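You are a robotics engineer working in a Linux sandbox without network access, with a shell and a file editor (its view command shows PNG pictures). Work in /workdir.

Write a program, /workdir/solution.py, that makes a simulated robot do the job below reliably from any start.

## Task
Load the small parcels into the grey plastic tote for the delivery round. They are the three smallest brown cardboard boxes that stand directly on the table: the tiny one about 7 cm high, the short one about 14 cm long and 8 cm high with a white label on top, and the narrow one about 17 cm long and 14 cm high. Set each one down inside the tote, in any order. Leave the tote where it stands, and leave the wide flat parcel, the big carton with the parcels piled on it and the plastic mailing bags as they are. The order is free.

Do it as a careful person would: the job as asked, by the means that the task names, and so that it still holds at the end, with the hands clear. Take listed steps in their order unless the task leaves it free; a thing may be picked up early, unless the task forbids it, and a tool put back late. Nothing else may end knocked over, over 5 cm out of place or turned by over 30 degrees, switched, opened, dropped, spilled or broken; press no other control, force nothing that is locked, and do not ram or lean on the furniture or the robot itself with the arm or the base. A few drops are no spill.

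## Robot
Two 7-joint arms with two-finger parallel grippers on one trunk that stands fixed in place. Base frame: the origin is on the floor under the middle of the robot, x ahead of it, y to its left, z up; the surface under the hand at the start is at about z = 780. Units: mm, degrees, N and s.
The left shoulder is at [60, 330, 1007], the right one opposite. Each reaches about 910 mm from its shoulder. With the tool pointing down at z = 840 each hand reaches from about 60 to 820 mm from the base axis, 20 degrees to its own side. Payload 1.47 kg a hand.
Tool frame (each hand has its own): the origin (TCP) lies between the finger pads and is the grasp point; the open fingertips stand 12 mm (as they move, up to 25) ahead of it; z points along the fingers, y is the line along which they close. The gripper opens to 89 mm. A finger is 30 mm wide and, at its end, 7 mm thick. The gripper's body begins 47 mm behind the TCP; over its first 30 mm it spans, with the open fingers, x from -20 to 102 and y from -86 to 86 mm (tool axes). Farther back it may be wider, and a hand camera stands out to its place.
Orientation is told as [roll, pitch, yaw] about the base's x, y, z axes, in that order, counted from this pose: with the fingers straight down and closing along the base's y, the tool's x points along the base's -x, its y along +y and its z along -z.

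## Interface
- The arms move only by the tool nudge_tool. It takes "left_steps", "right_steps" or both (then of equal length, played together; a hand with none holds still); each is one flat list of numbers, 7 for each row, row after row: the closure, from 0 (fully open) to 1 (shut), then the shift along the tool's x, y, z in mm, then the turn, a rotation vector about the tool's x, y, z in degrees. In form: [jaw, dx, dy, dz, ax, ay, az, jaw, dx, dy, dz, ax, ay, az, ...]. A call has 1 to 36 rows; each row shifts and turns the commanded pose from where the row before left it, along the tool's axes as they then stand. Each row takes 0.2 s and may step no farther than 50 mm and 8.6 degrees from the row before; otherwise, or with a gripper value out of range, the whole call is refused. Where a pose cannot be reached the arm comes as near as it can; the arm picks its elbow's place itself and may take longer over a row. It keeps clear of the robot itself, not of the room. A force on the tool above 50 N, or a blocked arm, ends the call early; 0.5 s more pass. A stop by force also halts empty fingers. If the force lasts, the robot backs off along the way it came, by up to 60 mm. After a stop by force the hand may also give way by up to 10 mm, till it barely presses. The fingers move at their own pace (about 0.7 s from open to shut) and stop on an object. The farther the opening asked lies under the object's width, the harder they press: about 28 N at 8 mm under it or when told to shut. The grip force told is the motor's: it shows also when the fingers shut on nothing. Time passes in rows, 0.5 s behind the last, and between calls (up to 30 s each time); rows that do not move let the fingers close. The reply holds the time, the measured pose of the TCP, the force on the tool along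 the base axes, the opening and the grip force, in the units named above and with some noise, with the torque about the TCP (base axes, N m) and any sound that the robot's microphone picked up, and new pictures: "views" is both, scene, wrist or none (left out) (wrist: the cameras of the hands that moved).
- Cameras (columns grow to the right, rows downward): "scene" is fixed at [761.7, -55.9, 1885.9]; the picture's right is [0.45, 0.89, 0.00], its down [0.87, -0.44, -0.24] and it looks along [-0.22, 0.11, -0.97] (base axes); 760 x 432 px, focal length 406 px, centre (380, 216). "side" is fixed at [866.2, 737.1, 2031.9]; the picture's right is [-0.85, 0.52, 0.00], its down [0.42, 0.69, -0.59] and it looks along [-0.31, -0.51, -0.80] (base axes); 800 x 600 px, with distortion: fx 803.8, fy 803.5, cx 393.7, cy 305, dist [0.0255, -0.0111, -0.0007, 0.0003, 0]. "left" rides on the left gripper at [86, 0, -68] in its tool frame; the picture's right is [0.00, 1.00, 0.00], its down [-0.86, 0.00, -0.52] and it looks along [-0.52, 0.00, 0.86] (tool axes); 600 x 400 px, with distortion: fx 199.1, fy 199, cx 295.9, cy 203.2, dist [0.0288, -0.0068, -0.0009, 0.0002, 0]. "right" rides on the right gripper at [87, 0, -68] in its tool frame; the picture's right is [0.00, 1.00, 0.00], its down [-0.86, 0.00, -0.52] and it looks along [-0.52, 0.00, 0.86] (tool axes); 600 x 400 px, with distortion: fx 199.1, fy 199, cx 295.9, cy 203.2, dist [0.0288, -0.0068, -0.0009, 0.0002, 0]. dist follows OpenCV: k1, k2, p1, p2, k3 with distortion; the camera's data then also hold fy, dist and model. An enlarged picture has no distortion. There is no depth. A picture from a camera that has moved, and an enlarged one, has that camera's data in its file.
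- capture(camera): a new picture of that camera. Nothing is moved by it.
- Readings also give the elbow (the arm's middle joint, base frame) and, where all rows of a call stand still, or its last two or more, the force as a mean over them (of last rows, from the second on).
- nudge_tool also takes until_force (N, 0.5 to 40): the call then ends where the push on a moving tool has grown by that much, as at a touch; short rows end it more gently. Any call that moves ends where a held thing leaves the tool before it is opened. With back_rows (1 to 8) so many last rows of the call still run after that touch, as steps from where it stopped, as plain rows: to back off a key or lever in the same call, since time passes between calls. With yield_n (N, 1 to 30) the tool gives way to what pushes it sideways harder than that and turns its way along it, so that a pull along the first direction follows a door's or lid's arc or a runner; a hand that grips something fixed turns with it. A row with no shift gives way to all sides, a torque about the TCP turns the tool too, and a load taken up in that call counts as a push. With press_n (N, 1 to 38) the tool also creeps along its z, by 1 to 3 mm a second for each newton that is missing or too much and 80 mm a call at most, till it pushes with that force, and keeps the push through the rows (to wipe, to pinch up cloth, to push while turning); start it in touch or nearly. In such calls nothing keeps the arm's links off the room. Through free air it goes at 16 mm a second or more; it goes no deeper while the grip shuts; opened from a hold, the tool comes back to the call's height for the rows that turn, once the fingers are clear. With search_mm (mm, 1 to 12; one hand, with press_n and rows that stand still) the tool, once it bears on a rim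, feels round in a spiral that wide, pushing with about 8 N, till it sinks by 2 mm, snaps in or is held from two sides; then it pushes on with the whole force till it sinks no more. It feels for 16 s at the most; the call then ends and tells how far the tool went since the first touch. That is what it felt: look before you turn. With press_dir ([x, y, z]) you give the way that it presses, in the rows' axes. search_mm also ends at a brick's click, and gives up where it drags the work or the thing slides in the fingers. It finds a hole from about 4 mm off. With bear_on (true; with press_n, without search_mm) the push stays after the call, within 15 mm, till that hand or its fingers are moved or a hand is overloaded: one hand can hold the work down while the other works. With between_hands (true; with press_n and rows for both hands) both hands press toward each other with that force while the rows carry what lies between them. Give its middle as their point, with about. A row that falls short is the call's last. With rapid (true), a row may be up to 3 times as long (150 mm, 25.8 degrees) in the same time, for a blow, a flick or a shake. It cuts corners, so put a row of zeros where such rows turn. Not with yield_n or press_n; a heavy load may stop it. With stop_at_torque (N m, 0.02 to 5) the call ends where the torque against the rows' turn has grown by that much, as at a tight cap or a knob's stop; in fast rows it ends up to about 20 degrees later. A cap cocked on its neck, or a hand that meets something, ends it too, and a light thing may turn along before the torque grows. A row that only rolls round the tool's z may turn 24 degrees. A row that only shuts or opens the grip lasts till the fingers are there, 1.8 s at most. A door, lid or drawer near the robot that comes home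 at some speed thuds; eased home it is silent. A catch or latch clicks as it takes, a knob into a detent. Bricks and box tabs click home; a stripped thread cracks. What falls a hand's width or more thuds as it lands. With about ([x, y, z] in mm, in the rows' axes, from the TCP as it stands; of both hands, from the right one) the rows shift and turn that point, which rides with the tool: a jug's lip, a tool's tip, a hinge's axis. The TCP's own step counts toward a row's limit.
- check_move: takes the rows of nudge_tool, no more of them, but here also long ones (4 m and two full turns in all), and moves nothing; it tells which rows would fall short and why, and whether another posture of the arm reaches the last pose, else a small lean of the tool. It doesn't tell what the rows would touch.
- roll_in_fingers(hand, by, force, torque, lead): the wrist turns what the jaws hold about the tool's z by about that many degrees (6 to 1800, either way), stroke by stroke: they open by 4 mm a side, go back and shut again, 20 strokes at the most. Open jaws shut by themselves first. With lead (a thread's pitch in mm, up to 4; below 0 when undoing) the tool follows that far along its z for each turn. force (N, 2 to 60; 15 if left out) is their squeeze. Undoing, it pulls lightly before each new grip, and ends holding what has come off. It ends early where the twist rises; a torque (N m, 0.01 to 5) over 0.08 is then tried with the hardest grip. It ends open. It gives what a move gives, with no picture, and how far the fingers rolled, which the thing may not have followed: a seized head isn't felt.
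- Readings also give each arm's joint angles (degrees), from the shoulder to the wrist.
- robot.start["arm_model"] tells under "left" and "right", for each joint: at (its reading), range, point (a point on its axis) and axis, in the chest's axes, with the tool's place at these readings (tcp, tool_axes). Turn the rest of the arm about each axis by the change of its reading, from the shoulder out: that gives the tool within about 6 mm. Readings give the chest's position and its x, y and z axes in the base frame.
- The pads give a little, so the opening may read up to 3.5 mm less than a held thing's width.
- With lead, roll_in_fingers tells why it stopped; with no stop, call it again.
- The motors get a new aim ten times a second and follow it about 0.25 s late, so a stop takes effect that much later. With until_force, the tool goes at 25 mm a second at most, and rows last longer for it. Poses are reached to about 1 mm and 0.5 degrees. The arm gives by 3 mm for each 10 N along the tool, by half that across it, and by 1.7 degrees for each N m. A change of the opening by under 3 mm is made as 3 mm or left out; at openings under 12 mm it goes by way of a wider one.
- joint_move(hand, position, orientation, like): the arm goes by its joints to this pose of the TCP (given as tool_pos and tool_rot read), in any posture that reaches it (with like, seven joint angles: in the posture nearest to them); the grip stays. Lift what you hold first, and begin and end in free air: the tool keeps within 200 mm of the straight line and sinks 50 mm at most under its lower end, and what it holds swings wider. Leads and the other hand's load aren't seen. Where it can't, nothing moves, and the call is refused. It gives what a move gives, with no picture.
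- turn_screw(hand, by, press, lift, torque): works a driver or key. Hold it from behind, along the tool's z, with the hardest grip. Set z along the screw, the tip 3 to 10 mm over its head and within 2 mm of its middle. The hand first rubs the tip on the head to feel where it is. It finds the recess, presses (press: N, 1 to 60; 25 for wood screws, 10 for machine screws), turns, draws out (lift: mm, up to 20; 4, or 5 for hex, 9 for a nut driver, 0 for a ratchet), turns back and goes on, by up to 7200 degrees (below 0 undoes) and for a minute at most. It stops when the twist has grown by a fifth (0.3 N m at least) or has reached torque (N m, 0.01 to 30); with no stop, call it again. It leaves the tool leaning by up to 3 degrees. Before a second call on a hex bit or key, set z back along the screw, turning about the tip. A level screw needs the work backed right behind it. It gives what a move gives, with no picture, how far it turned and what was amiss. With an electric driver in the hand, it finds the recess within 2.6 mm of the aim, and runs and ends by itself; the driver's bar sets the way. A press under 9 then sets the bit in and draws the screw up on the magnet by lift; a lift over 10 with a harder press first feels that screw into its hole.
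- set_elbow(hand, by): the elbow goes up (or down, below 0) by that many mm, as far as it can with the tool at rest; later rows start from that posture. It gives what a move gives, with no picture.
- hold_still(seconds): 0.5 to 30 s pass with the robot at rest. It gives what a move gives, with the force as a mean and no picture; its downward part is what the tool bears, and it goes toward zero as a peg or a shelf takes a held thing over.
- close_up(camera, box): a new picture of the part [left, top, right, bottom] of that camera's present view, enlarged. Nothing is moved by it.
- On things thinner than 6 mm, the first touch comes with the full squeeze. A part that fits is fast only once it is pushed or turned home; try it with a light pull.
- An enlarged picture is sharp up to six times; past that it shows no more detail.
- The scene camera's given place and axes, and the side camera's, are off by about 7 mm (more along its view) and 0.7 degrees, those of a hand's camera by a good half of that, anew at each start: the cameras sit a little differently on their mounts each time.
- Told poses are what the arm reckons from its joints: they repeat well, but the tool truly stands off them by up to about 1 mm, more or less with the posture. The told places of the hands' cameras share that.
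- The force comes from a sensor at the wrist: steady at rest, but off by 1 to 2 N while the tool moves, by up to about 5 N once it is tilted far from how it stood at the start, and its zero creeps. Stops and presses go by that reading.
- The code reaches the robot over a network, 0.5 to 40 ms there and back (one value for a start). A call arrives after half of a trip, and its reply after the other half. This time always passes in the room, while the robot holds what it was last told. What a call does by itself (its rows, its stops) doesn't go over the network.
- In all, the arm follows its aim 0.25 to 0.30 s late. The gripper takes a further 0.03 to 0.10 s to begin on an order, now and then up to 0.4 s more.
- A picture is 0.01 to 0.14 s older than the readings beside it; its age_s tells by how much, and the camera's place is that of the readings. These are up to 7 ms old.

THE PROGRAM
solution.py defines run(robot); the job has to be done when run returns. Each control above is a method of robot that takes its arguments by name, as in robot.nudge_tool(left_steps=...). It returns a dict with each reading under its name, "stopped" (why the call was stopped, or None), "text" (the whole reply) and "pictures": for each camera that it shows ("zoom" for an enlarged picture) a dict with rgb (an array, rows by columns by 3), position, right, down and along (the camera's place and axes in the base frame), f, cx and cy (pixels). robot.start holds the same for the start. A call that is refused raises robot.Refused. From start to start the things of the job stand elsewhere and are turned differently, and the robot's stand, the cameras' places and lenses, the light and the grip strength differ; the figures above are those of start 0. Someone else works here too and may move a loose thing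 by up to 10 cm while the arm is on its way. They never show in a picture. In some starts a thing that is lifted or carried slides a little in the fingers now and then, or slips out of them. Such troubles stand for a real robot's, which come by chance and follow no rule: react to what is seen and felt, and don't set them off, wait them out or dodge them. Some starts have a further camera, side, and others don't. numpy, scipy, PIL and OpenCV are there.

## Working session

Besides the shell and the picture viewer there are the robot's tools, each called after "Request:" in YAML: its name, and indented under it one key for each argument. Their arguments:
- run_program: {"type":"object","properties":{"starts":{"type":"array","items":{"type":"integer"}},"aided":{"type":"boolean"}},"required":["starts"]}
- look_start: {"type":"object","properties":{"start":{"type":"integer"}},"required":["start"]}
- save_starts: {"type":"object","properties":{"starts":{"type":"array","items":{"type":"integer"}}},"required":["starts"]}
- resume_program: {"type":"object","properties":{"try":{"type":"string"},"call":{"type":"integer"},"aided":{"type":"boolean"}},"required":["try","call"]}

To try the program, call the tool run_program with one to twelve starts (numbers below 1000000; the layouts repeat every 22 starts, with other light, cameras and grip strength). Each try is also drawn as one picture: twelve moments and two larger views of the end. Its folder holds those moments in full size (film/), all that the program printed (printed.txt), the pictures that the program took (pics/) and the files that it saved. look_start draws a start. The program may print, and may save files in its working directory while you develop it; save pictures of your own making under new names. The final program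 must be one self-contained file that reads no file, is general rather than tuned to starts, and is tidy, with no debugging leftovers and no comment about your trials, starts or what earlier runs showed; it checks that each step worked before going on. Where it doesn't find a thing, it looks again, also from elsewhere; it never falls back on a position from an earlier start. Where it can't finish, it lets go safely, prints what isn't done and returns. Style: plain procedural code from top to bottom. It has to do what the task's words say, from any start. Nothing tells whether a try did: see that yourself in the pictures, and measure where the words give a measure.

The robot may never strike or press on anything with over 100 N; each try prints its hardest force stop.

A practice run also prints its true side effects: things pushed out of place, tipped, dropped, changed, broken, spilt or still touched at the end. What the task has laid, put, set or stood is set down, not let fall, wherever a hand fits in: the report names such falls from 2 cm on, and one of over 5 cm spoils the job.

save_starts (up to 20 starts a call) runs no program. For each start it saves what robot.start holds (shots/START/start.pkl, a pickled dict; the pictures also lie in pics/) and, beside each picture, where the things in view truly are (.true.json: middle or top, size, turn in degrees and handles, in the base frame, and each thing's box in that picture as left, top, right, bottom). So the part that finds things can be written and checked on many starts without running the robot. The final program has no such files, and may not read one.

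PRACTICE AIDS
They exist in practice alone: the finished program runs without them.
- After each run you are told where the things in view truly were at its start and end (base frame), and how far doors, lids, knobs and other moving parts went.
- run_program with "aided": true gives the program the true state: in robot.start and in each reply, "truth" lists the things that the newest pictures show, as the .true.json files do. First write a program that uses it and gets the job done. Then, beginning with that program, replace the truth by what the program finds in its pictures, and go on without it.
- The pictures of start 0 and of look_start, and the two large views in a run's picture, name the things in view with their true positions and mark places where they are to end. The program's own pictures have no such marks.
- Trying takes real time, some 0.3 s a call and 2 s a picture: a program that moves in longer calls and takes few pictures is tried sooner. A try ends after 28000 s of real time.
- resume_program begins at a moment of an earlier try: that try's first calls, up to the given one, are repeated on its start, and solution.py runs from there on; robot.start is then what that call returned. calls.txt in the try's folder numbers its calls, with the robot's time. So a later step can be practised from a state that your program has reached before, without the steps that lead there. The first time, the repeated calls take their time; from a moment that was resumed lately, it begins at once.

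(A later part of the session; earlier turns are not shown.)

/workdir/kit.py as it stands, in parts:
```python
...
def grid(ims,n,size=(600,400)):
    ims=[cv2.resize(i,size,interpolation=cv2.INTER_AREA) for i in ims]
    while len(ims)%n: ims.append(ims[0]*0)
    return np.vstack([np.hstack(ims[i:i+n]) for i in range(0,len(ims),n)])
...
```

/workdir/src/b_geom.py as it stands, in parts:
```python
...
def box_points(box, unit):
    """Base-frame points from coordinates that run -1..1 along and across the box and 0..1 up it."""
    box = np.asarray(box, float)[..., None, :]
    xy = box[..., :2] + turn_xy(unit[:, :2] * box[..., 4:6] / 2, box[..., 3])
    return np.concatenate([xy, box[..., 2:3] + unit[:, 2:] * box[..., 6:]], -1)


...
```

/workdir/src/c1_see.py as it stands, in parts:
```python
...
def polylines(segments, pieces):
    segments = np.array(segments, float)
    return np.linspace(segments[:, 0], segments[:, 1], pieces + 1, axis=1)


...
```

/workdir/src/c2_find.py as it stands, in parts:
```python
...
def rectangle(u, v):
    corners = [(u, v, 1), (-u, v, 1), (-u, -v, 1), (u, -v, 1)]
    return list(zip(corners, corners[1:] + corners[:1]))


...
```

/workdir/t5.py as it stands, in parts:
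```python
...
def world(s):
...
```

```bash
cd /workdir && cat src/g_work.py src/y_dev.py; cat ev.sh; cat mk.py kit.py
```

```text
# ---------------------------------------------------------------- handling

def holding(state, hand):
    return state["reading"][hand + "_gripper_force"] > GRIP_FORCE / 3


def feel_to(state, hand, pose, step=10.0):
    """Move slowly and stop at a light touch; False if there was one."""
    return move(state, hand, pose, step=step, until_force=6)


def withdraw(state, hand):
    """Rise straight up, gently at first."""
    here = present_pose(state["reading"], hand)
    if here[2] < TRAVEL_Z - 50:
        move(state, hand, at_height(here, here[2] + 50), step=15)
        move(state, hand, at_height(here, TRAVEL_Z))


def aim_at(state, world, name, hand, grip):
    """Come down over a parcel, looking twice on the way; where it stands, or None if it is not as expected."""
    box = world[name]
    top = box[2] + box[6]
    travel(state, hand, at_height(grasp_pose(box, grip), max(top + 130, TRAVEL_Z - 60)))
    state["reading"] = state["robot"].set_elbow(hand=hand, by=200)
    if not feel_to(state, hand, at_height(grasp_pose(box, grip), top + 130)):
        return None
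    seen, score = search([look(state, hand)], name, box[4:], others(world, name), around(box, 110))
    if score < FOUND or displacement(seen, box) > 20:
        return None
    seen = aligned(seen, box)
    if not feel_to(state, hand, at_height(grasp_pose(seen, grip), top + 32)):
        return None
    close, score = track([look(state, hand)], name, world | {name: seen})
    if score < 0.8 * FOUND:
        return None
    # From so near, the ends of the parcel are out of sight: only its sides count.
    close[:2] += turn_xy(turn_xy(seen[:2] - close[:2], -close[3]) * [1, 0], close[3])
    return close if displacement(close, seen) < 8 else None


def straddle(state, hand, box, grip):
    """Bring the open fingers down either side of a parcel, trying a little to each side if one lands on it."""
    for shift in (0, 2.5, -2.5):
        pose = grasp_pose(box, grip)
        pose[:2] += turn_xy(np.array([0, shift]), box[3])
        feel_to(state, hand, at_height(pose, box[2] + box[6] + 32))
        if feel_to(state, hand, pose, step=4):
            return True
        move(state, hand, at_height(pose, box[2] + box[6] + 32), step=15)
    return False


def squeeze(state, hand, width):
    """Close bit by bit until the grip is firm, so that a soft parcel is not crushed."""
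    for under in (3, 6, 9):
        set_jaws(state, hand, width - under)
        if state["reading"][hand + "_gripper_force"] > GRIP_FORCE:
            return abs(state["reading"][hand + "_width"] - width) < 6
    return False


def carry(state, hand, tote, box, grip):
    """Lift the held parcel well clear of the rim and bring it over this place; False if that failed."""
    goal, here = grasp_pose(box, grip), present_pose(state["reading"], hand)
    height = goal[2] + TOTE_SIZE[2] + RIM_CLEARANCE
    way = [at_height(goal, height)]
    if in_tote(here, tote) != in_tote(goal, tote):
        # Cross the rim on the side where there is table below, half turned.
        outside = goal if in_tote(here, tote) else here
        gate = np.array([tote[0] + 200, np.clip(outside[1], tote[1] - 170, tote[1] + 170), height, 0, (here[4] + goal[4]) / 2])
        gate[3] = bearing(hand, gate) + (twist(hand, here) + twist(hand, goal)) / 2
        way.insert(0, gate)
    lifted = move(state, hand, at_height(here, height), step=30)
    return lifted and move(state, hand, *way, step=35) and holding(state, hand)


def set_down(state, hand, box, grip):
    """Lower the held parcel until it bears; False if it met something too high to be the floor, or was lost."""
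    goal = grasp_pose(box, grip)
    if feel_to(state, hand, at_height(goal, goal[2] + 45), step=20):
        move(state, hand, at_height(goal, goal[2] - 10), step=2.5, until_force=5)
    return holding(state, hand) and present_pose(state["reading"], hand)[2] < goal[2] + 55


def deliver(state, world, waiting, plan):
    """Set the held parcel down in the tote, following the tote if it has been moved; where it now stands, or None."""
    name, hand, grip = plan["name"], plan["hand"], plan["grip"]
    for _ in range(3):
        if plan["cost"] > TOO_TIGHT or not carry(state, hand, world["tote"], plan["spot"], grip):
            return None
        held = plan["spot"] + np.eye(7)[2] * (present_pose(state["reading"], hand) - grasp_pose(plan["spot"], grip))[2]
        if not tote_has_moved(state, world, hand, held):
            return plan["spot"] if set_down(state, hand, plan["spot"], grip) else None
        plan, _ = best_move(world, waiting, name, [(0.0, hand, grip)])
    return None


def load(state, world, waiting, plan):
    """Carry out one move; False if anything went otherwise than planned, so that a fresh survey is due."""
    name, hand, grip = plan["name"], plan["hand"], plan["grip"]
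    make_room_for(state, hand)
    set_jaws(state, hand, opening_for(world[name]))
    box, spot = aim_at(state, world, name, hand, grip), None
    if box is not None and straddle(state, hand, box, grip) and squeeze(state, hand, box[5]):
        spot = deliver(state, world, waiting, plan)
        if spot is None and holding(state, hand) and carry(state, hand, world["tote"], box, grip):
            set_down(state, hand, box, grip)
        if not holding(state, hand):
            state["slipped"].add(name)
    set_jaws(state, hand, opening_for(world[name]))
    withdraw(state, hand)
    if spot is None:
        return False
    state["slipped"].discard(name)
    state["loaded"][name] = tuple(spot[4:])
    world[name], score = track([look(state, hand)], name, world | {name: spot})
    return score > FOUND


# ---------------------------------------------------------------- the job

def is_loaded(world, name):
    return name in world and in_tote(world[name], world["tote"])


def next_move(state, world):
    """The parcels that are still to be set down and can be gripped, and the move to make first."""
    waiting = [name for name in PARCELS if name in world and (name in state["slipped"] or not is_loaded(world, name))]
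    waiting = [name for name in waiting if world[name][5] < FULL_OPENING
               and min(cost for cost, _, _ in grips_for(world, name, waiting)) < TOO_TIGHT]
    return waiting, best_move(world, waiting)[0] if waiting else None


def run(robot):
    state = {"robot": robot, "reading": robot.start, "jaw": {"left": 0.0, "right": 0.0},
             "cameras": {}, "loaded": {}, "slipped": set()}
    world, survey_due, idle = {}, True, 0
    for _ in range(ROUNDS):
        if survey_due:
            world = survey(state)
        waiting, plan = next_move(state, world)
        if plan:
            survey_due = not load(state, world, waiting, plan)
        elif not survey_due:
            survey_due = True
        elif all(is_loaded(world, name) for name in PARCELS) or idle:
            break
        else:
            idle += 1
    for hand in PARK:
        park(state, hand)
    undone = [name for name in PARCELS if not is_loaded(world, name)]
    print("Not seen in the tote: " + ", ".join(undone) if undone else "All three parcels are in the tote.")


import pickle as _pk, time as _tm
_LOG = []
def _say(*a):
    with open('trace.txt', 'a') as f: print(*a, file=f)
def _r(b): return None if b is None else np.round(b, 1).tolist()
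class _Proxy:
    def __init__(s, robot): s.r = robot; s.start = robot.start; s.Refused = robot.Refused; s.n = 0; s.last = robot.start
    def __getattr__(s, name):
        def call(**k):
            r = getattr(s.r, name)(**k); s.n += 1
            if name in ('capture', 'close_up'):
                pic = {a: b for a, b in list(r['pictures'].values())[0].items() if a != 'rgb'}
                _LOG.append({'cam': k['camera'], 'pic': pic, 'n': s.n, 'reading': {a: b for a, b in s.last.items() if a not in ('pictures', 'truth')}})
                _pk.dump(_LOG, open('log.pkl', 'wb')); _say(f'  #{s.n} pic {len(_LOG)} {k["camera"]}')
                return r
            s.last = r
            for hand in ('left', 'right'):
                if k.get('hand') == hand or hand + '_steps' in k:
                    o = {a: b for a, b in k.items() if 'steps' not in a}
                    _say(f"  #{s.n} [{r['t']:.1f}] {hand} n={len(k.get(hand + '_steps', [])) // 7} {o} pose={_r(present_pose(r, hand))} w={r[hand+'_width']} g={r[hand+'_gripper_force']} F={r[hand+'_ft_force']} T={r[hand+'_ft_torque']} q={np.round(r[hand+'_joint angles']).astype(int).tolist()} stop={(r['stopped'] or '')[11:70]}")
            extra = [l for l in r["text"].split("\n") if l and not l.startswith(("t:", "left_", "right_", "chest", "stops so far", "stopped in", "left joints", "right joints"))]
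            if extra and name != 'set_elbow': _say("     TEXT", extra)
            return r
        return call
def _spy(name, show):
    f = globals()[name]
    def g(*a, **k):
        t = _tm.process_time(); r = f(*a, **k); _say(name.upper(), show(a, r), f'{_tm.process_time() - t:.1f}s'); return r
    globals()[name] = g
_spy('search', lambda a, r: f'{a[1]} {len(a[0])}v {_r(r[0])} {r[1]:.2f}')
_spy('track', lambda a, r: f'{a[1]} {_r(r[0])} {r[1]:.2f}')
_spy('survey', lambda a, r: f"{ {n: np.round(b).astype(int).tolist() for n, b in r.items()} } cams { {n: _r(c[0]) for n, c in a[0]['cameras'].items()} }")
_spy('best_move', lambda a, r: f"{r[0]['name']} {r[0]['hand']} {_r(r[0]['grip'])} {_r(r[0]['spot'])} {r[0]['cost']:.1f} {r[1]:.1f}")
for _n in ('aim_at', 'deliver'): _spy(_n, lambda a, r: _r(r))
for _n in ('straddle', 'squeeze', 'set_down', 'tote_has_moved', 'load'): _spy(_n, lambda a, r: r)
_run = run
def run(robot): _run(_Proxy(robot))
#!/bin/bash
# usage: ev.sh runprefix : short event list per start
for d in $(ls -d /workdir/runs/$1_start* | sort -V); do echo -n "== ${d##*/}"; awk '
/^BEST_MOVE/{printf "\n  %s %s t%s s%s c%s/%s",$2,$3,$5,$6,$(NF-2),$(NF-1)}
/^  #.*pose=/{last=$0}
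/left the tool/{match($0,/pose=[^]]*/); printf " SLIP@%s", substr($0,RSTART+6,RLENGTH-6)}
/passed its limit/{printf " FORCE"} /blocked/{printf " BLOCKED"} /TEXT/{printf " %s",$0}
/^SQUEEZE/{match(last,/w=[0-9.]* g=[0-9.]*/); printf " %s %s", substr(last,RSTART,RLENGTH), $2=="True"?"":"NOGRIP"}
/^STRADDLE False/{printf " NOSTRADDLE"} /^AIM_AT None/{printf " NOAIM"} /^TOTE_HAS_MOVED True/{printf " TOTEMOVED"}
/until_force.: 6.*force on the tool ch/{printf " touch"}
/^SET_DOWN False/{printf " NOSETDOWN"} /^LOAD/{printf " %s",$2}
/^(DRAG|STAND_UP)/{printf "\n  %s",$0}
/^SEARCH/{if($(NF-1)>0.45&&$(NF-1)<0.58&&$3!="1v"&&$3!="2v") printf " (%s %s)",$2,$(NF-1)}
/^SURVEY/{n=gsub(/narrow|short|tiny/,"&"); printf "\n  survey %d",n}' $d/trace.txt | tr -s ' '; echo; done
import sys,types,glob
def load(*parts):
    m=types.ModuleType('S'); fs=[f for p in parts for f in sorted(glob.glob(f'/workdir/src/{p}*_*.py'))]
    exec(compile(''.join(open(f).read() for f in fs),'S','exec'),m.__dict__); return m
import numpy as np, json, glob, pickle, cv2
from scipy.spatial.transform import Rotation as Rot
R0=np.diag([-1.,1,-1])
def truth(s):
    T={}
    for f in glob.glob(f'/workdir/shots/{s}/pics/*.true.json'):
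        for t in json.load(open(f))['things']: T[t['name']]=t
    return T
def start(s): return pickle.load(open(f'/workdir/shots/{s}/start.pkl','rb'))
def loadpic(f):
    p=json.load(open(f[:-4]+'.json')); p={k:(np.array(v) if isinstance(v,list) else v) for k,v in p.items()}
    p['rgb']=cv2.imread(f)[:,:,::-1].copy(); return p
def project(p,X):
    X=np.asarray(X,float)-p['position']
    z=X@p['along']; x=X@p['right']/z; y=X@p['down']/z
    if 'dist' in p:
        k1,k2,p1,p2,k3=p['dist']; r=x*x+y*y; g=1+r*(k1+r*(k2+r*k3))
        x,y=x*g+2*p1*x*y+p2*(r+2*x*x), y*g+p1*(r+2*y*y)+2*p2*x*y
    return np.stack([p['cx']+p['f']*x,p['cy']+p.get('fy',p['f'])*y],-1)
def ray(p,uv):
    K=np.array([[p['f'],0,p['cx']],[0,p.get('fy',p['f']),p['cy']],[0,0,1.]])
    n=cv2.undistortPoints(np.array(uv,float).reshape(-1,1,2),K,np.array(p.get('dist',np.zeros(5)),float)).reshape(-1,2)
    return n[:,:1]*p['right']+n[:,1:]*p['down']+p['along']
def onplane(p,uv,z):
    d=ray(p,uv); return p['position']+d*((z-p['position'][2])/d[:,2:])
def corners(c,size,yaw):
    s=np.array([[x,y,z] for z in(-1,1) for x,y in((-1,-1),(1,-1),(1,1),(-1,1))])*np.array(size)/2
    return s@Rot.from_euler('z',yaw,degrees=True).as_matrix().T+c
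E12=[(0,1),(1,2),(2,3),(3,0),(4,5),(5,6),(6,7),(7,4),(0,4),(1,5),(2,6),(3,7)]
def drawbox(im,p,c,size,yaw,col=(0,255,0),k=1):
    C=corners(np.array(c),size,yaw)
    for a,b in E12:
        P=C[a]+np.linspace(0,1,12)[:,None]*(C[b]-C[a])
        if ((P-p['position'])@p['along']).min()<10: continue
        uv=(project(p,P)+.5)*k-.5
        cv2.polylines(im,[np.round(uv*16).astype(np.int32)],False,col,1,cv2.LINE_AA,4)
def fk(m,q):
    q=np.atleast_2d(q); n=len(q)
    R=np.tile(np.eye(3),(n,1,1)); t=np.tile([0,0,1007.],(n,1)); P=[];A=[]
    for j in range(7):
        a=np.array(m['axis'][j]);a/=np.linalg.norm(a);p=np.array(m['point'][j])
        P.append(R@p+t);A.append(R@a)
        Rj=Rot.from_rotvec(np.radians(q[:,j]-m['at'][j])[:,None]*a).as_matrix()
        t=t+np.einsum('nij,nj->ni',R,p-Rj@p); R=R@Rj
    return R@np.array(m['tcp'])+t, R@np.array(m['tool_axes']).T, np.stack(P,1), np.stack(A,1)
def ik(m,p,R,q,it=60):
    q=np.array(q,float); lo,hi=np.array(m['range']).T
    for i in range(it):
        t,Rt,P,A=fk(m,q)
        e=np.hstack([(p-t)/300,Rot.from_matrix(R@Rt.transpose(0,2,1)).as_rotvec()])
        J=np.concatenate([np.cross(A,t[:,None]-P)/300,A],2).transpose(0,2,1)
        dq=np.einsum('nji,nj->ni',J,np.linalg.solve(J@J.transpose(0,2,1)+1e-3*np.eye(6),e[...,None])[...,0])
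        dq*=np.minimum(1,0.3/(np.abs(dq).max(1,keepdims=True)+1e-9))
        q=np.clip(q+np.degrees(dq),lo+2,hi-2)
    return q,np.linalg.norm(e,axis=1)*300,P
def runlog(d):
    L=pickle.load(open(f'{d}/log.pkl','rb'))
    for e in L:
        f=glob.glob(f"{d}/pics/{e['n']:03d}_*.png")
        e['pic']['rgb']=cv2.imread(f[0])[:,:,::-1].copy()
    return L
def grid(ims,n,size=(600,400)):
    ims=[cv2.resize(i,size,interpolation=cv2.INTER_AREA) for i in ims]
    while len(ims)%n: ims.append(ims[0]*0)
    return np.vstack([np.hstack(ims[i:i+n]) for i in range(0,len(ims),n)])
def runlog(d):
    L=pickle.load(open(f'{d}/log.pkl','rb'))
    fs=[f for f in sorted(glob.glob(f"{d}/pics/*.png")) if '/000_' not in f]
    for e,f in zip(L,fs):
        if 'rgb' not in e['pic']: e['pic']['rgb']=cv2.imread(f)[:,:,::-1].copy()
    return L
NAMES={"tiny parcel":"tiny","short parcel":"short","narrow parcel":"narrow","tote box":"tote","wide flat parcel":"flat"}
def tbox(t):
    a,b,h=t['size']; c=t['centre']
    return np.array([c[0],c[1],c[2]-h/2,t['yaw']+(90 if b>a else 0),max(a,b),min(a,b),h],float)
def tworld(T):
    w={n:tbox(T[k]) for k,n in NAMES.items() if k in T}
    if 'flat' in w:
        c,s=np.cos(np.radians(64)),np.sin(np.radians(64))
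        w['carton']=np.array([w['flat'][0]+102+c*172.5+s*130,w['flat'][1]+161+s*172.5-c*130,780,64,345,260,205])
    return w
RUNS=[f'runs/007_start{s}' for s in (2,3,4,5,6,7,9)]+['runs/006_start0']+[f'runs/008_start{s}' for s in (8,10,11,12,13,14,15,16,18,19,20,21)]
_runlog=runlog
def runlog(d):
    L=_runlog(d); s=int(d.split('start')[-1]); fl=None
    for e in L[::-1]:
        fl=e['truth'].get('wide flat parcel',fl)
    for s2 in (s,s+22,s%22):
        if fl is None and glob.glob(f'/workdir/shots/{s2}'): fl=truth(s2).get('wide flat parcel')
    for e in L:
        if fl: e['truth'].setdefault('wide flat parcel',fl)
    return L
def views_of(S,L):
    """all hand views of a log, calibrated"""
    out=[]
    for h in('left','right'):
        V=[]
        for e in L:
            if e['cam']==h and not e['zoom']:
                v=S.view_from(e['pic']); v['tool']=S.tool_frame(e['reading'],h); v['e']=e; v['tag']=e['tag']; v['hand']=h; v['width']=e['reading'][h+'_width']; V.append(v)
        W=[v for v in V if v['width']>88 and v['tag'][:4] in('surv','high','afte')][:4]
        if not W: continue
        E=S.mount_error(W)
        for v in V: v['position']=v['position']+v['tool'][1]@E; S.hide_hand(v,v['width'])
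        T=S.table_tones(([v for v in V if v['tag'] in('survey2','surveyL')]+V)[0])
        for v in V: v.update(S.materials(v['rgb'],T)); v['T']=T
        out+=V
    return sorted(out,key=lambda v:v['e']['n'])

def drawb(im,S,v,b,col,k=1):
    U=np.array([[x,y,z] for z in(0,1) for x,y in((-1,-1),(1,-1),(1,1),(-1,1))],float); uv,d=S.project(v,S.box_points(b,U))
    for a,c in E12:
        if min(d[a],d[c])>20: cv2.line(im,tuple(np.round(((uv[a]+.5)*k-.5)*16).astype(int).tolist()),tuple(np.round(((uv[c]+.5)*k-.5)*16).astype(int).tolist()),col,1,cv2.LINE_AA,4)
```

View /workdir/start0/pics/000_side.png

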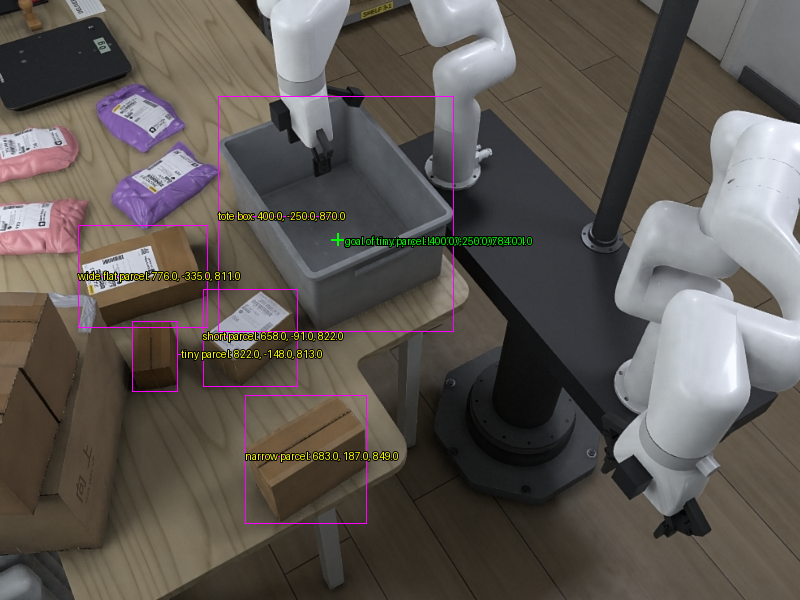

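```bash
cd /workdir && ls runs && ./ev.sh 010 && cat t5.py t6.py && nproc
```

```text
003_start0
004_start0
005_start0
005_start1
005_start2
005_start3
006_start0
006_start2
006_start3
006_start4
007_start2
007_start3
007_start4
007_start5
007_start6
007_start7
007_start8
007_start9
008_start10
008_start11
008_start12
008_start13
008_start14
008_start15
008_start16
008_start18
008_start19
008_start20
008_start21
008_start8
009_start19
009_start44
010_start44
010_start45
010_start46
010_start47
010_start48
010_start49
010_start50
010_start51
== 010_start44
 survey 3
 short right t0.0, s0.0] c0.1/14.6 w=82.0 g=10.9 True
 tiny right t40.0, s20.0] c12.1/14.5 w=68.0 g=19.7 True
 narrow left t0.0, s0.0] c2.2/2.2 w=80.0 g=20.6 True
 survey 3
== 010_start45
 survey 3
 tiny right t0.0, s0.0] c1.2/9.0 w=69.6 g=15.9 SLIP@651.7, -119.7, 968.9, 10.9, 0.7 False
 survey 3
 short left t15.0, s0.0] c1.2/8.9 w=81.2 g=16.4 True
 tiny right t0.0, s0.0] c1.1/7.6 w=68.4 g=16.9 True
 narrow left t0.0, s0.0] c3.5/3.5 w=80.0 g=16.6 SLIP@582.6, 228.9, 1048.4, -47.9, -0.2 False (narrow 0.48)
 survey 3
 narrow left t0.0, s0.0] c9.6/9.6 w=80.0 g=16.3 True (narrow 0.55)
 survey 3
== 010_start46
 survey 3
 short right t0.0, s0.0] c0.2/13.3 w=81.8 g=16.9 True
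 tiny right t30.0, s20.0] c9.7/13.1 w=68.0 g=18.9 True
 narrow right t15.0, s0.0] c3.2/3.2 w=79.9 g=16.6 True (tiny 0.52)
 survey 3
== 010_start47
 survey 3
 tiny right t35.0, s20.0] c23.7/26.8 w=68.0 g=17.5 True
 short right t0.0, s0.0] c0.3/2.6 w=81.6 g=10.9 True
 narrow left t0.0, s0.0] c2.3/2.3 w=80.0 g=18.1 True
 survey 3
== 010_start48
 survey 3
 short right t25.0, s0.0] c3.4/14.7 w=81.6 g=10.3 True
 tiny right t10.0, s0.0] c6.0/9.0 w=68.0 g=19.8 True
 narrow left t0.0, s0.0] c2.7/2.7 w=80.0 g=20.9 True
 survey 3
== 010_start49
 survey 3
 tiny right t35.0, s20.0] c10.6/13.3 w=68.0 g=17.7 True
 short right t0.0, s0.0] c0.1/2.4 w=82.1 g=9.7 True
 narrow left t0.0, s0.0] c2.3/2.3 w=79.9 g=17.8 True
 survey 3
== 010_start50
 survey 3
 short right t15.0, s0.0] c1.5/12.9 w=81.3 g=16.2 True
 tiny right t0.0, s-10.0] c2.0/4.4 w=69.2 g=16.6 True
 narrow left t0.0, s0.0] c2.2/2.2 w=80.1 g=16.7 True
 survey 3
== 010_start51
 survey 3
 tiny right t35.0, s20.0] c14.6/18.0 touch NOAIM False (carton 0.56)
 survey 3
 tiny right t35.0, s20.0] c13.6/17.2 touch NOAIM False (carton 0.53)
 survey 3
 tiny right t35.0, s20.0] c8.4/11.9 touch NOAIM False (carton 0.56)
 survey 3
 tiny right t35.0, s20.0] c12.3/19.3 touch NOAIM False
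 survey 3
 tiny right t35.0, s20.0] c14.0/17.3 touch NOAIM False (carton 0.55)
 survey 3
 tiny right t35.0, s20.0] c8.4/11.9 touch NOAIM False (carton 0.56)
 survey 3
 tiny right t35.0, s20.0] c13.1/20.1 touch NOAIM False (carton 0.54)
 survey 3
 tiny right t35.0, s20.0] c9.3/12.6 touch NOAIM False (carton 0.57)
 survey 3
 tiny right t35.0, s20.0] c14.7/18.0 touch NOAIM False (carton 0.56)
 survey 3
 tiny right t35.0, s20.0] c14.4/17.8 w=68.0 g=18.0 SLIP@815.8, -165.1, 1088.0, 68.6, 39.9 False (carton 0.56) (tiny 0.49) (tiny 0.56)
 survey 3
 narrow right t0.0, s0.0] c0.3/4.7 w=80.0 g=17.1 True
 short left t5.0, s0.0] c0.7/4.1 w=82.8 g=9.2 True
 tiny right t35.0, s6.8] c3.3/3.3 w=66.0 g=18.4 SLIP@467.6, -164.7, 1129.8, -0.3, 34.8 TEXT ['heard: thud'] False
 survey 3
 tiny left t0.0, s0.0] c1.9/1.9 NOAIM False
from kit import *
import mk,time; S=mk.load('a','b','c','d','e')
def world(s):
    w=tworld(truth(s))
    for d in RUNS:
        if 'flat' not in w and d.endswith(f'start{s}'):
            for e in pickle.load(open(d+'/log.pkl','rb')):
                if 'wide flat parcel' in e['truth']: w=tworld(truth(s)|{'wide flat parcel':e['truth']['wide flat parcel']}); break
    if 'flat' not in w: return None
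    cor=S.box_points(w['carton'],np.array([[-1,1,0.]]))[0][:2]+[-8,10]
    w['carton']=np.r_[cor+S.turn_xy(np.array([329/2,-120]),62.8),780,62.8,329,240,233]; return w
if __name__=='__main__':
  for s in range(22):
    if s==17: continue
    w=world(s)
    if not w: continue
    moving=list(S.PARCELS); out=f'{s:2d} '
    while moving:
        mv,c=S.best_move(w,moving); h=mv['hand']
        out+=f"| {mv['name']} {h[0]} t{mv['grip'][1]} s{mv['grip'][2]:.0f} tw{S.twist(h,S.grasp_pose(w[mv['name']],mv['grip'])):.0f}>{S.twist(h,S.grasp_pose(mv['spot'],mv['grip'])):.0f} c{mv['cost']:.1f}/{c:.1f} "
        w[mv['name']]=mv['spot']; moving.remove(mv['name'])
    print(out)
from t5 import *
for s in (3,7,11,15):
    w=world(s); moving=list(S.PARCELS)
    while moving:
        mv,c=S.best_move(w,moving); h=mv['hand']; rest=S.others(w,*moving); p=S.grasp_pose(mv['spot'],mv['grip'])
        hb=S.hand_balls(h,p,S.opening_for(mv['spot'])); pb=S.parcel_balls(mv['spot'])
        print(s,mv['name'],S.turn_xy(mv['spot'][:2]-w['tote'][:2],-w['tote'][3]).round(),round(mv['spot'][3]-w['tote'][3]),round(mv['cost'],1),{n:(round(S.fixed_gap({n:b},hb)),round(S.fixed_gap({n:b},pb))) for n,b in rest.items() if n not in('flat','carton')},S.reach_cost(h,p,150).round(1))
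        w[mv['name']]=mv['spot']; moving.remove(mv['name'])
2
```

```bash
cd /workdir && grep -E "^SURVEY|^BEST_MOVE|stop=[a-z]" runs/010_start51/trace.txt | cut -c1-330 | head -12; ls runs/010_start51 runs/010_start51/film; cat > top.py <<'E'
from t5 import *
import matplotlib; matplotlib.use('Agg'); import matplotlib.pyplot as P
def draw(ax,w):
    for n,b in w.items():
        c=S.box_points(b,np.array([[-1,-1,0],[1,-1,0],[1,1,0],[-1,1,0],[-1,-1,0.]])); ax.plot(c[:,0],c[:,1]); ax.text(b[0],b[1],n[:2])
    ax.set_aspect('equal'); ax.set_xlim(200,1100); ax.set_ylim(-550,350)
if __name__=='__main__':
    f,A=P.subplots(4,6,figsize=(24,16))
    for ax,s in zip(A.flat,range(22)):
        if s!=17 and world(s): draw(ax,world(s)); ax.set_title(s)
    P.tight_layout(); P.savefig('tops.png',dpi=70)
E
python top.py
```

```text
SURVEY {'tote': [402, -249, 780, 90, 400, 300, 180], 'flat': [777, -334, 780, -8, 206, 146, 62], 'carton': [1052, -72, 780, 63, 329, 240, 233], 'narrow': [514, 79, 780, 140, 168, 80, 139], 'short': [687, 2, 780, 97, 142, 83, 85], 'tiny': [824, -148, 780, 69, 100, 68, 66]} cams {'left': [-7.1, 0.6, 11.2], 'right': [1.5, 2.7, 2.9]
BEST_MOVE tiny right [0.0, 35.0, 20.0] [330.5, -164.8, 784.0, 179.9, 100.0, 68.0, 66.0] 14.6 18.0 2.0s
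  #17 [69.1] right n=12 {'until_force': 6} pose=[817.6, -167.9, 1005.9, 68.9, 37.5] w=82.0 g=0.4 F=[-0.4, -0.2, 1.2] T=[-0.04, -0.02, -0.03] q=[5, 61, -8, 28, 42, 75, -73] stop=row 8 (right hand): the force on the tool changed by as muc
SURVEY {'tote': [402, -249, 780, 90, 400, 300, 180], 'flat': [776, -334, 780, 172, 206, 146, 62], 'carton': [1053, -72, 780, 62, 329, 240, 233], 'narrow': [514, 79, 780, 140, 168, 80, 139], 'short': [687, 1, 780, 97, 142, 83, 85], 'tiny': [824, -148, 780, 69, 100, 68, 66]} cams {'left': [-7.1, 0.6, 11.2], 'right': [1.5, 2.7, 2.9
BEST_MOVE tiny right [0.0, 35.0, 20.0] [330.7, -164.6, 784.0, 179.7, 100.0, 68.0, 66.0] 13.6 17.2 1.8s
  #37 [137.8] right n=12 {'until_force': 6} pose=[818.2, -168.3, 1004.4, 68.6, 37.9] w=82.4 g=0.7 F=[-0.9, -2.0, 2.0] T=[-0.03, -0.04, -0.06] q=[1, 58, 6, 34, 29, 70, -72] stop=row 8 (right hand): the force on the tool changed by as muc
SURVEY {'tote': [402, -249, 780, 90, 400, 300, 180], 'flat': [777, -334, 780, -8, 206, 146, 62], 'carton': [1057, -72, 780, 64, 329, 240, 233], 'narrow': [514, 79, 780, 140, 168, 80, 139], 'short': [687, 1, 780, 97, 142, 83, 85], 'tiny': [823, -148, 780, 69, 100, 68, 66]} cams {'left': [-7.1, 0.6, 11.2], 'right': [1.5, 2.7, 2.9]
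BEST_MOVE tiny right [0.0, 35.0, 20.0] [330.7, -164.8, 784.0, 179.7, 100.0, 68.0, 66.0] 8.4 11.9 1.8s
  #57 [205.9] right n=12 {'until_force': 6} pose=[816.7, -167.0, 1004.8, 68.9, 37.7] w=82.0 g=0.0 F=[-0.9, 0.4, 0.5] T=[0.05, -0.03, 0.02] q=[-2, 60, 17, 32, 19, 71, -69] stop=row 8 (right hand): the force on the tool changed by as muc
SURVEY {'tote': [402, -249, 780, 90, 400, 300, 180], 'flat': [777, -334, 780, -8, 206, 146, 62], 'carton': [1053, -72, 780, 62, 329, 240, 233], 'narrow': [514, 79, 780, 140, 168, 80, 139], 'short': [687, 2, 780, 97, 142, 83, 85], 'tiny': [824, -147, 780, 69, 100, 68, 66]} cams {'left': [-7.1, 0.6, 11.2], 'right': [1.5, 2.7, 2.9]
BEST_MOVE tiny right [0.0, 35.0, 20.0] [366.0, -369.1, 784.0, 269.9, 100.0, 68.0, 66.0] 12.3 19.3 3.0s
  #77 [274.4] right n=12 {'until_force': 6} pose=[817.8, -166.9, 1006.0, 68.8, 37.4] w=82.0 g=1.1 F=[-1.7, -1.3, 2.5] T=[-0.03, -0.16, -0.14] q=[-4, 61, 27, 32, 9, 70, -66] stop=row 8 (right hand): the force on the tool changed by as muc
runs/010_start51:
calls.txt
film
film.png
log.pkl
pics
printed.txt
solution.py
trace.txt

runs/010_start51/film:
00_0s.png
01_19s.png
02_87s.png
03_129s.png
04_155s.png
05_266s.png
06_352s.png
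07_499s.png
08_611s.png
09_720s.png
10_910s.png
11_973s.pngTraceback (most recent call last):
  File "/workdir/top.py", line 2, in <module>
    import matplotlib; matplotlib.use('Agg'); import matplotlib.pyplot as P
    ^^^^^^^^^^^^^^^^^
ModuleNotFoundError: No module named 'matplotlib'
```

```bash
cd /workdir && cat > top.py <<'E'
from t5 import *
def draw(w,title='',extra=(),k=0.4):
    im=np.full((int(900*k),int(950*k),3),255,np.uint8)
    px=lambda p:(int((p[0]-150)*k),int((350-p[1])*k))
    for n,b in list(w.items())+list(extra):
        c=S.box_points(b,np.array([[-1,-1,0],[1,-1,0],[1,1,0],[-1,1,0.]])); cv2.polylines(im,[np.array([px(p) for p in c])],True,(0,0,0) if n in w else (0,0,255),1,cv2.LINE_AA); cv2.putText(im,n[:2],px(b),0,0.4,(200,0,0))
    cv2.putText(im,title,(5,20),0,0.7,(0,0,255),2); cv2.rectangle(im,(0,0),(im.shape[1]-1,im.shape[0]-1),(180,180,180)); return im
if __name__=='__main__':
    ims=[draw(world(s),str(s)) for s in range(22) if s!=17 and world(s)]
    cv2.imwrite('tops.png',grid(ims,5,(380,360)))
E
python top.py
```

```text
(no output)
```

View /workdir/tops.png

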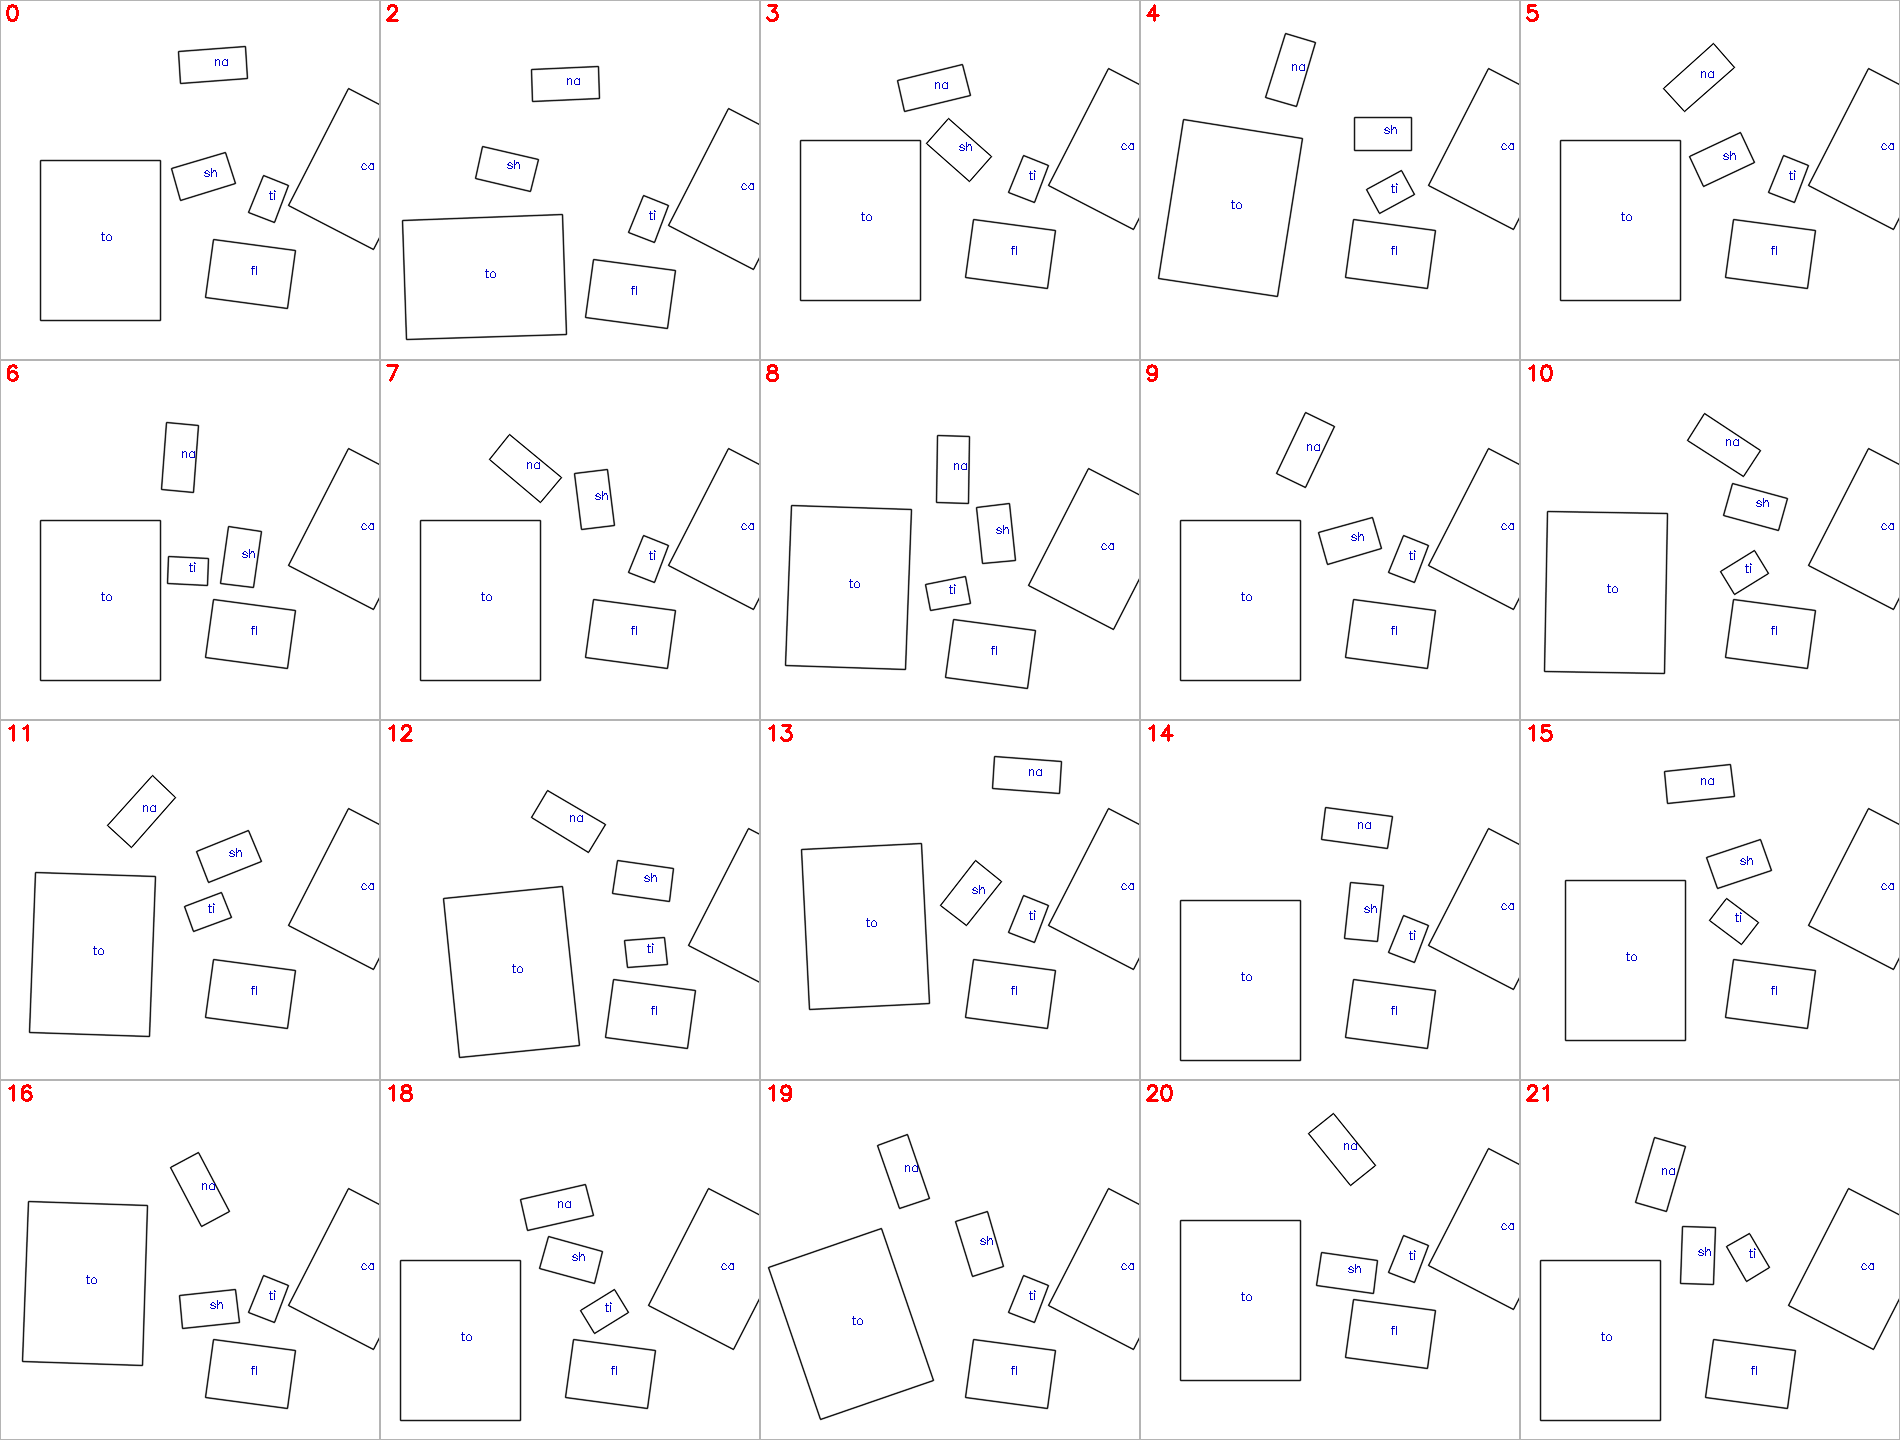

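```bash
cd /workdir && grep -E "right n=.*pose=\[(3[23][0-9]\.[0-9], -(59|60)|4(19|20)\.[0-9], -2[45])" runs/010_start51/trace.txt | sed -E 's/ w=.*q=/ q=/' | cut -c1-140 | head -40; echo; for s in 44 46 47; do grep -A3 "^SQUEEZE" runs/010_start$s/trace.txt | grep -E "n=" | sed -E 's/ q=.*//' | cut -c1-170; done; sed -n 1,200p runs/007_start6/calls.txt | cut -c1-110 | tail -22
```

```text
  #1 [7.2] right n=33 {} pose=[330.6, -600.0, 1201.5, -44.9, -0.1] q=[5, -18, -38, 91, -11, 103, 11] stop=
  #12 [29.0] right n=8 {} pose=[419.8, -249.7, 1200.3, -0.0, 25.0] q=[13, -36, 2, 119, -5, 73, 16] stop=
  #14 [60.3] right n=3 {} pose=[419.9, -249.7, 1200.1, 0.0, 24.9] q=[13, -36, 2, 119, -5, 73, 16] stop=
  #20 [78.1] right n=25 {} pose=[328.7, -599.8, 1199.5, -45.1, -0.0] q=[-26, -14, -16, 92, -4, 101, 4] stop=
  #27 [88.1] right n=3 {} pose=[329.3, -599.6, 1199.3, -45.0, 0.0] q=[-25, -14, -16, 92, -4, 101, 4] stop=
  #32 [97.8] right n=8 {} pose=[419.6, -250.6, 1199.8, 0.4, 25.1] q=[-14, -40, 18, 119, 11, 74, 1] stop=
  #34 [129.2] right n=3 {} pose=[419.7, -250.8, 1199.6, 0.1, 25.1] q=[-14, -40, 18, 119, 11, 74, 2] stop=
  #40 [146.6] right n=24 {} pose=[327.6, -598.3, 1198.8, -45.1, -0.1] q=[-46, -14, 0, 93, 0, 101, 0] stop=
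  #47 [156.6] right n=3 {} pose=[327.7, -598.1, 1198.8, -45.1, -0.1] q=[-46, -14, 0, 93, 0, 101, 0] stop=
  #52 [166.3] right n=8 {} pose=[420.2, -249.3, 1200.7, -0.1, 24.7] q=[-27, -42, 25, 118, 19, 76, -5] stop=
  #54 [197.4] right n=3 {} pose=[420.3, -249.4, 1200.8, -0.1, 24.7] q=[-27, -42, 25, 118, 19, 76, -5] stop=
  #60 [214.8] right n=24 {} pose=[329.6, -600.6, 1198.7, -44.9, 0.3] q=[-57, -14, 9, 92, 2, 101, -2] stop=
  #67 [224.8] right n=3 {} pose=[330.2, -600.7, 1198.4, -44.9, 0.3] q=[-57, -14, 9, 92, 2, 101, -2] stop=
  #72 [234.5] right n=8 {} pose=[419.9, -250.5, 1200.5, 0.2, 25.0] q=[-37, -46, 29, 118, 26, 79, -11] stop=
  #74 [265.8] right n=3 {} pose=[420.0, -250.5, 1200.5, 0.2, 25.0] q=[-37, -46, 29, 118, 26, 79, -11] stop=
  #80 [283.2] right n=24 {} pose=[331.5, -602.0, 1200.5, -45.0, 0.1] q=[-72, -14, 21, 91, 5, 101, -5] stop=
  #87 [293.2] right n=3 {} pose=[331.5, -601.9, 1200.5, -45.0, 0.1] q=[-72, -14, 21, 91, 5, 101, -5] stop=
  #92 [302.9] right n=8 {} pose=[419.7, -249.8, 1199.9, 0.2, 25.1] q=[-50, -52, 33, 117, 35, 84, -19] stop=
  #94 [334.3] right n=3 {} pose=[419.8, -249.9, 1199.8, 0.2, 25.1] q=[-50, -52, 33, 117, 35, 84, -19] stop=
  #100 [352.0] right n=24 {} pose=[327.9, -598.0, 1199.3, -45.0, 0.3] q=[-95, -19, 37, 93, 12, 102, -12] stop=
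  #107 [362.0] right n=3 {} pose=[328.0, -598.3, 1199.3, -45.0, 0.3] q=[-95, -19, 37, 92, 12, 102, -11] stop=
  #112 [371.7] right n=8 {} pose=[419.8, -250.4, 1200.2, 0.2, 24.8] q=[-68, -62, 35, 115, 48, 96, -30] stop=
  #114 [403.0] right n=3 {} pose=[419.8, -250.4, 1200.2, 0.2, 24.8] q=[-68, -62, 35, 115, 48, 96, -30] stop=
  #120 [421.1] right n=24 {} pose=[330.2, -600.6, 1200.4, -45.1, 0.0] q=[-116, -25, 50, 91, 19, 105, -19] stop=
  #127 [431.0] right n=3 {} pose=[330.3, -600.6, 1200.5, -45.1, 0.1] q=[-116, -25, 50, 91, 19, 105, -19] stop=
  #132 [440.7] right n=8 {} pose=[420.1, -249.2, 1200.4, 0.0, 24.7] q=[-81, -69, 33, 114, 56, 105, -36] stop=
  #134 [472.1] right n=3 {} pose=[420.1, -249.2, 1200.4, 0.0, 24.7] q=[-81, -69, 33, 114, 56, 105, -36] stop=
  #140 [490.5] right n=25 {} pose=[329.7, -598.7, 1202.0, -45.2, 0.0] q=[-151, 27, 130, 90, -21, 106, 21] stop=
  #147 [500.5] right n=3 {} pose=[329.5, -598.9, 1202.0, -45.2, 0.0] q=[-151, 27, 130, 90, -21, 106, 21] stop=
  #152 [510.2] right n=8 {} pose=[420.0, -251.6, 1200.4, 0.2, 24.9] q=[-126, 41, 159, 118, -28, 80, 35] stop=
  #154 [541.6] right n=3 {} pose=[420.1, -251.7, 1200.4, 0.2, 24.9] q=[-126, 41, 159, 118, -28, 80, 35] stop=
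  #160 [559.4] right n=24 {} pose=[329.5, -600.2, 1197.3, -44.9, 0.1] q=[-99, -19, 40, 92, 13, 102, -13] stop=
  #167 [569.4] right n=3 {} pose=[329.6, -600.4, 1197.3, -44.9, 0.1] q=[-99, -19, 40, 92, 13, 102, -13] stop=
  #172 [579.2] right n=8 {} pose=[419.8, -249.8, 1199.8, 0.2, 25.2] q=[-70, -63, 34, 115, 49, 97, -31] stop=
  #174 [610.5] right n=3 {} pose=[419.8, -249.7, 1199.8, 0.2, 25.2] q=[-70, -63, 34, 115, 49, 97, -31] stop=
  #180 [628.2] right n=24 {} pose=[332.3, -602.2, 1200.5, -44.7, -0.2] q=[-153, 25, 129, 90, -19, 105, 18] stop=
  #187 [638.2] right n=3 {} pose=[332.5, -602.3, 1200.3, -44.7, -0.2] q=[-153, 25, 129, 90, -19, 105, 18] stop=
  #192 [648.0] right n=8 {} pose=[419.4, -250.7, 1199.2, 0.1, 25.2] q=[-124, 41, 158, 118, -30, 80, 36] stop=
  #194 [679.3] right n=3 {} pose=[419.4, -250.7, 1199.2, 0.1, 25.2] q=[-124, 41, 158, 118, -30, 80, 36] stop=
  #206 [711.3] right n=25 {} pose=[330.0, -600.9, 1200.8, -45.1, 0.0] q=[-98, -18, 40, 91, 12, 103, -12] stop=

  #24 [83.5] right n=12 {} pose=[657.9, -90.5, 1096.5, 17.8, 4.1] w=81.6 g=10.4 F=[-0.6, -0.1, -1.3] T=[0.01, -0.08, -0.01]
  #25 [87.0] right n=15 {} pose=[365.1, -321.6, 1099.3, 0.3, -0.1] w=81.6 g=10.7 F=[-0.1, -0.4, -1.4] T=[0.06, -0.01, -0.01]
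  #45 [137.1] right n=12 {} pose=[814.5, -164.3, 1097.7, 69.5, 44.5] w=68.0 g=19.8 F=[-0.1, 0.5, -1.1] T=[-0.05, -0.04, -0.07]
  #46 [141.2] right n=18 {} pose=[349.0, -165.4, 1095.1, -179.8, 39.9] w=68.0 g=19.9 F=[-0.1, -0.2, -0.8] T=[0.03, -0.07, -0.04]
  #66 [197.1] left n=12 {} pose=[685.1, 186.9, 1152.2, 4.2, 9.0] w=80.0 g=20.8 F=[0.4, 0.0, -4.5] T=[0.02, 0.08, 0.01]
  #67 [201.2] left n=18 {} pose=[436.7, -178.1, 1151.5, -89.0, 6.8] w=80.0 g=20.7 F=[0.0, -0.2, -4.6] T=[0.03, 0.02, 0.01]
  #24 [75.8] right n=12 {} pose=[467.0, -72.9, 1097.5, -12.1, 0.0] w=81.5 g=16.7 F=[-0.3, 0.1, -0.9] T=[0.0, -0.03, 0.0]
  #25 [79.3] right n=15 {} pose=[482.8, -338.6, 1097.8, -87.8, 0.1] w=81.5 g=16.4 F=[0.1, 0.3, -1.0] T=[-0.03, 0.03, 0.0]
  #44 [129.6] right n=12 {} pose=[813.8, -214.3, 1092.7, 68.1, 35.9] w=68.0 g=18.6 F=[0.1, 0.2, -1.5] T=[0.02, -0.01, -0.01]
  #45 [133.9] right n=19 {} pose=[326.0, -293.3, 1091.8, 92.0, 30.2] w=68.0 g=18.2 F=[0.2, 0.2, -0.8] T=[-0.03, 0.02, 0.01]
  #64 [180.1] right n=12 {} pose=[611.3, 141.2, 1158.9, 3.7, 26.1] w=79.9 g=17.1 F=[-0.2, 0.9, -4.9] T=[-0.13, 0.0, -0.06]
  #65 [185.0] right n=22 {} pose=[341.3, -380.5, 1159.1, 2.1, 14.6] w=79.9 g=16.8 F=[0.1, 0.3, -4.8] T=[-0.03, 0.02, -0.01]
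  #24 [79.3] right n=12 {} pose=[813.1, -116.0, 1094.5, 68.5, 41.5] w=68.0 g=17.6 F=[0.2, -0.1, -1.0] T=[0.02, 0.0, 0.02]
  #25 [83.7] right n=19 {} pose=[348.4, -115.5, 1094.3, -179.6, 35.1] w=68.0 g=17.8 F=[0.1, 0.0, -0.8] T=[0.0, 0.0, 0.01]
  #45 [135.9] right n=12 {} pose=[647.4, -24.8, 1097.6, -40.7, 2.4] w=81.6 g=11.0 F=[0.1, 0.4, -1.3] T=[-0.06, 0.0, -0.01]
  #46 [139.9] right n=17 {} pose=[365.0, -271.1, 1095.9, 0.4, 0.3] w=81.6 g=10.9 F=[0.1, 0.3, -1.2] T=[-0.03, 0.02, 0.0]
  #65 [187.0] left n=12 {} pose=[584.1, 129.0, 1150.8, 13.7, -0.0] w=80.0 g=18.5 F=[-0.6, 0.1, -4.3] T=[-0.01, -0.07, 0.0]
  #66 [191.1] left n=17 {} pose=[436.1, -126.4, 1151.7, -89.7, 0.3] w=80.0 g=17.9 F=[-0.7, -0.1, -4.6] T=[0.01, -0.09, 0.0]
99 167.5 s nudge_tool
100 169.0 s nudge_tool
101 169.0 s capture
102 172.1 s nudge_tool
103 172.1 s capture
104 173.8 s nudge_tool
105 173.8 s capture
106 177.4 s nudge_tool
107 178.9 s nudge_tool
108 179.0 s capture
109 182.0 s nudge_tool
110 182.0 s capture
111 183.7 s nudge_tool
112 183.8 s capture
113 187.3 s nudge_tool
114 188.8 s nudge_tool
115 188.8 s capture
116 194.2 s nudge_tool
117 197.2 s nudge_tool
118 197.2 s capture
119 200.1 s nudge_tool
120 200.1 s capture
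```

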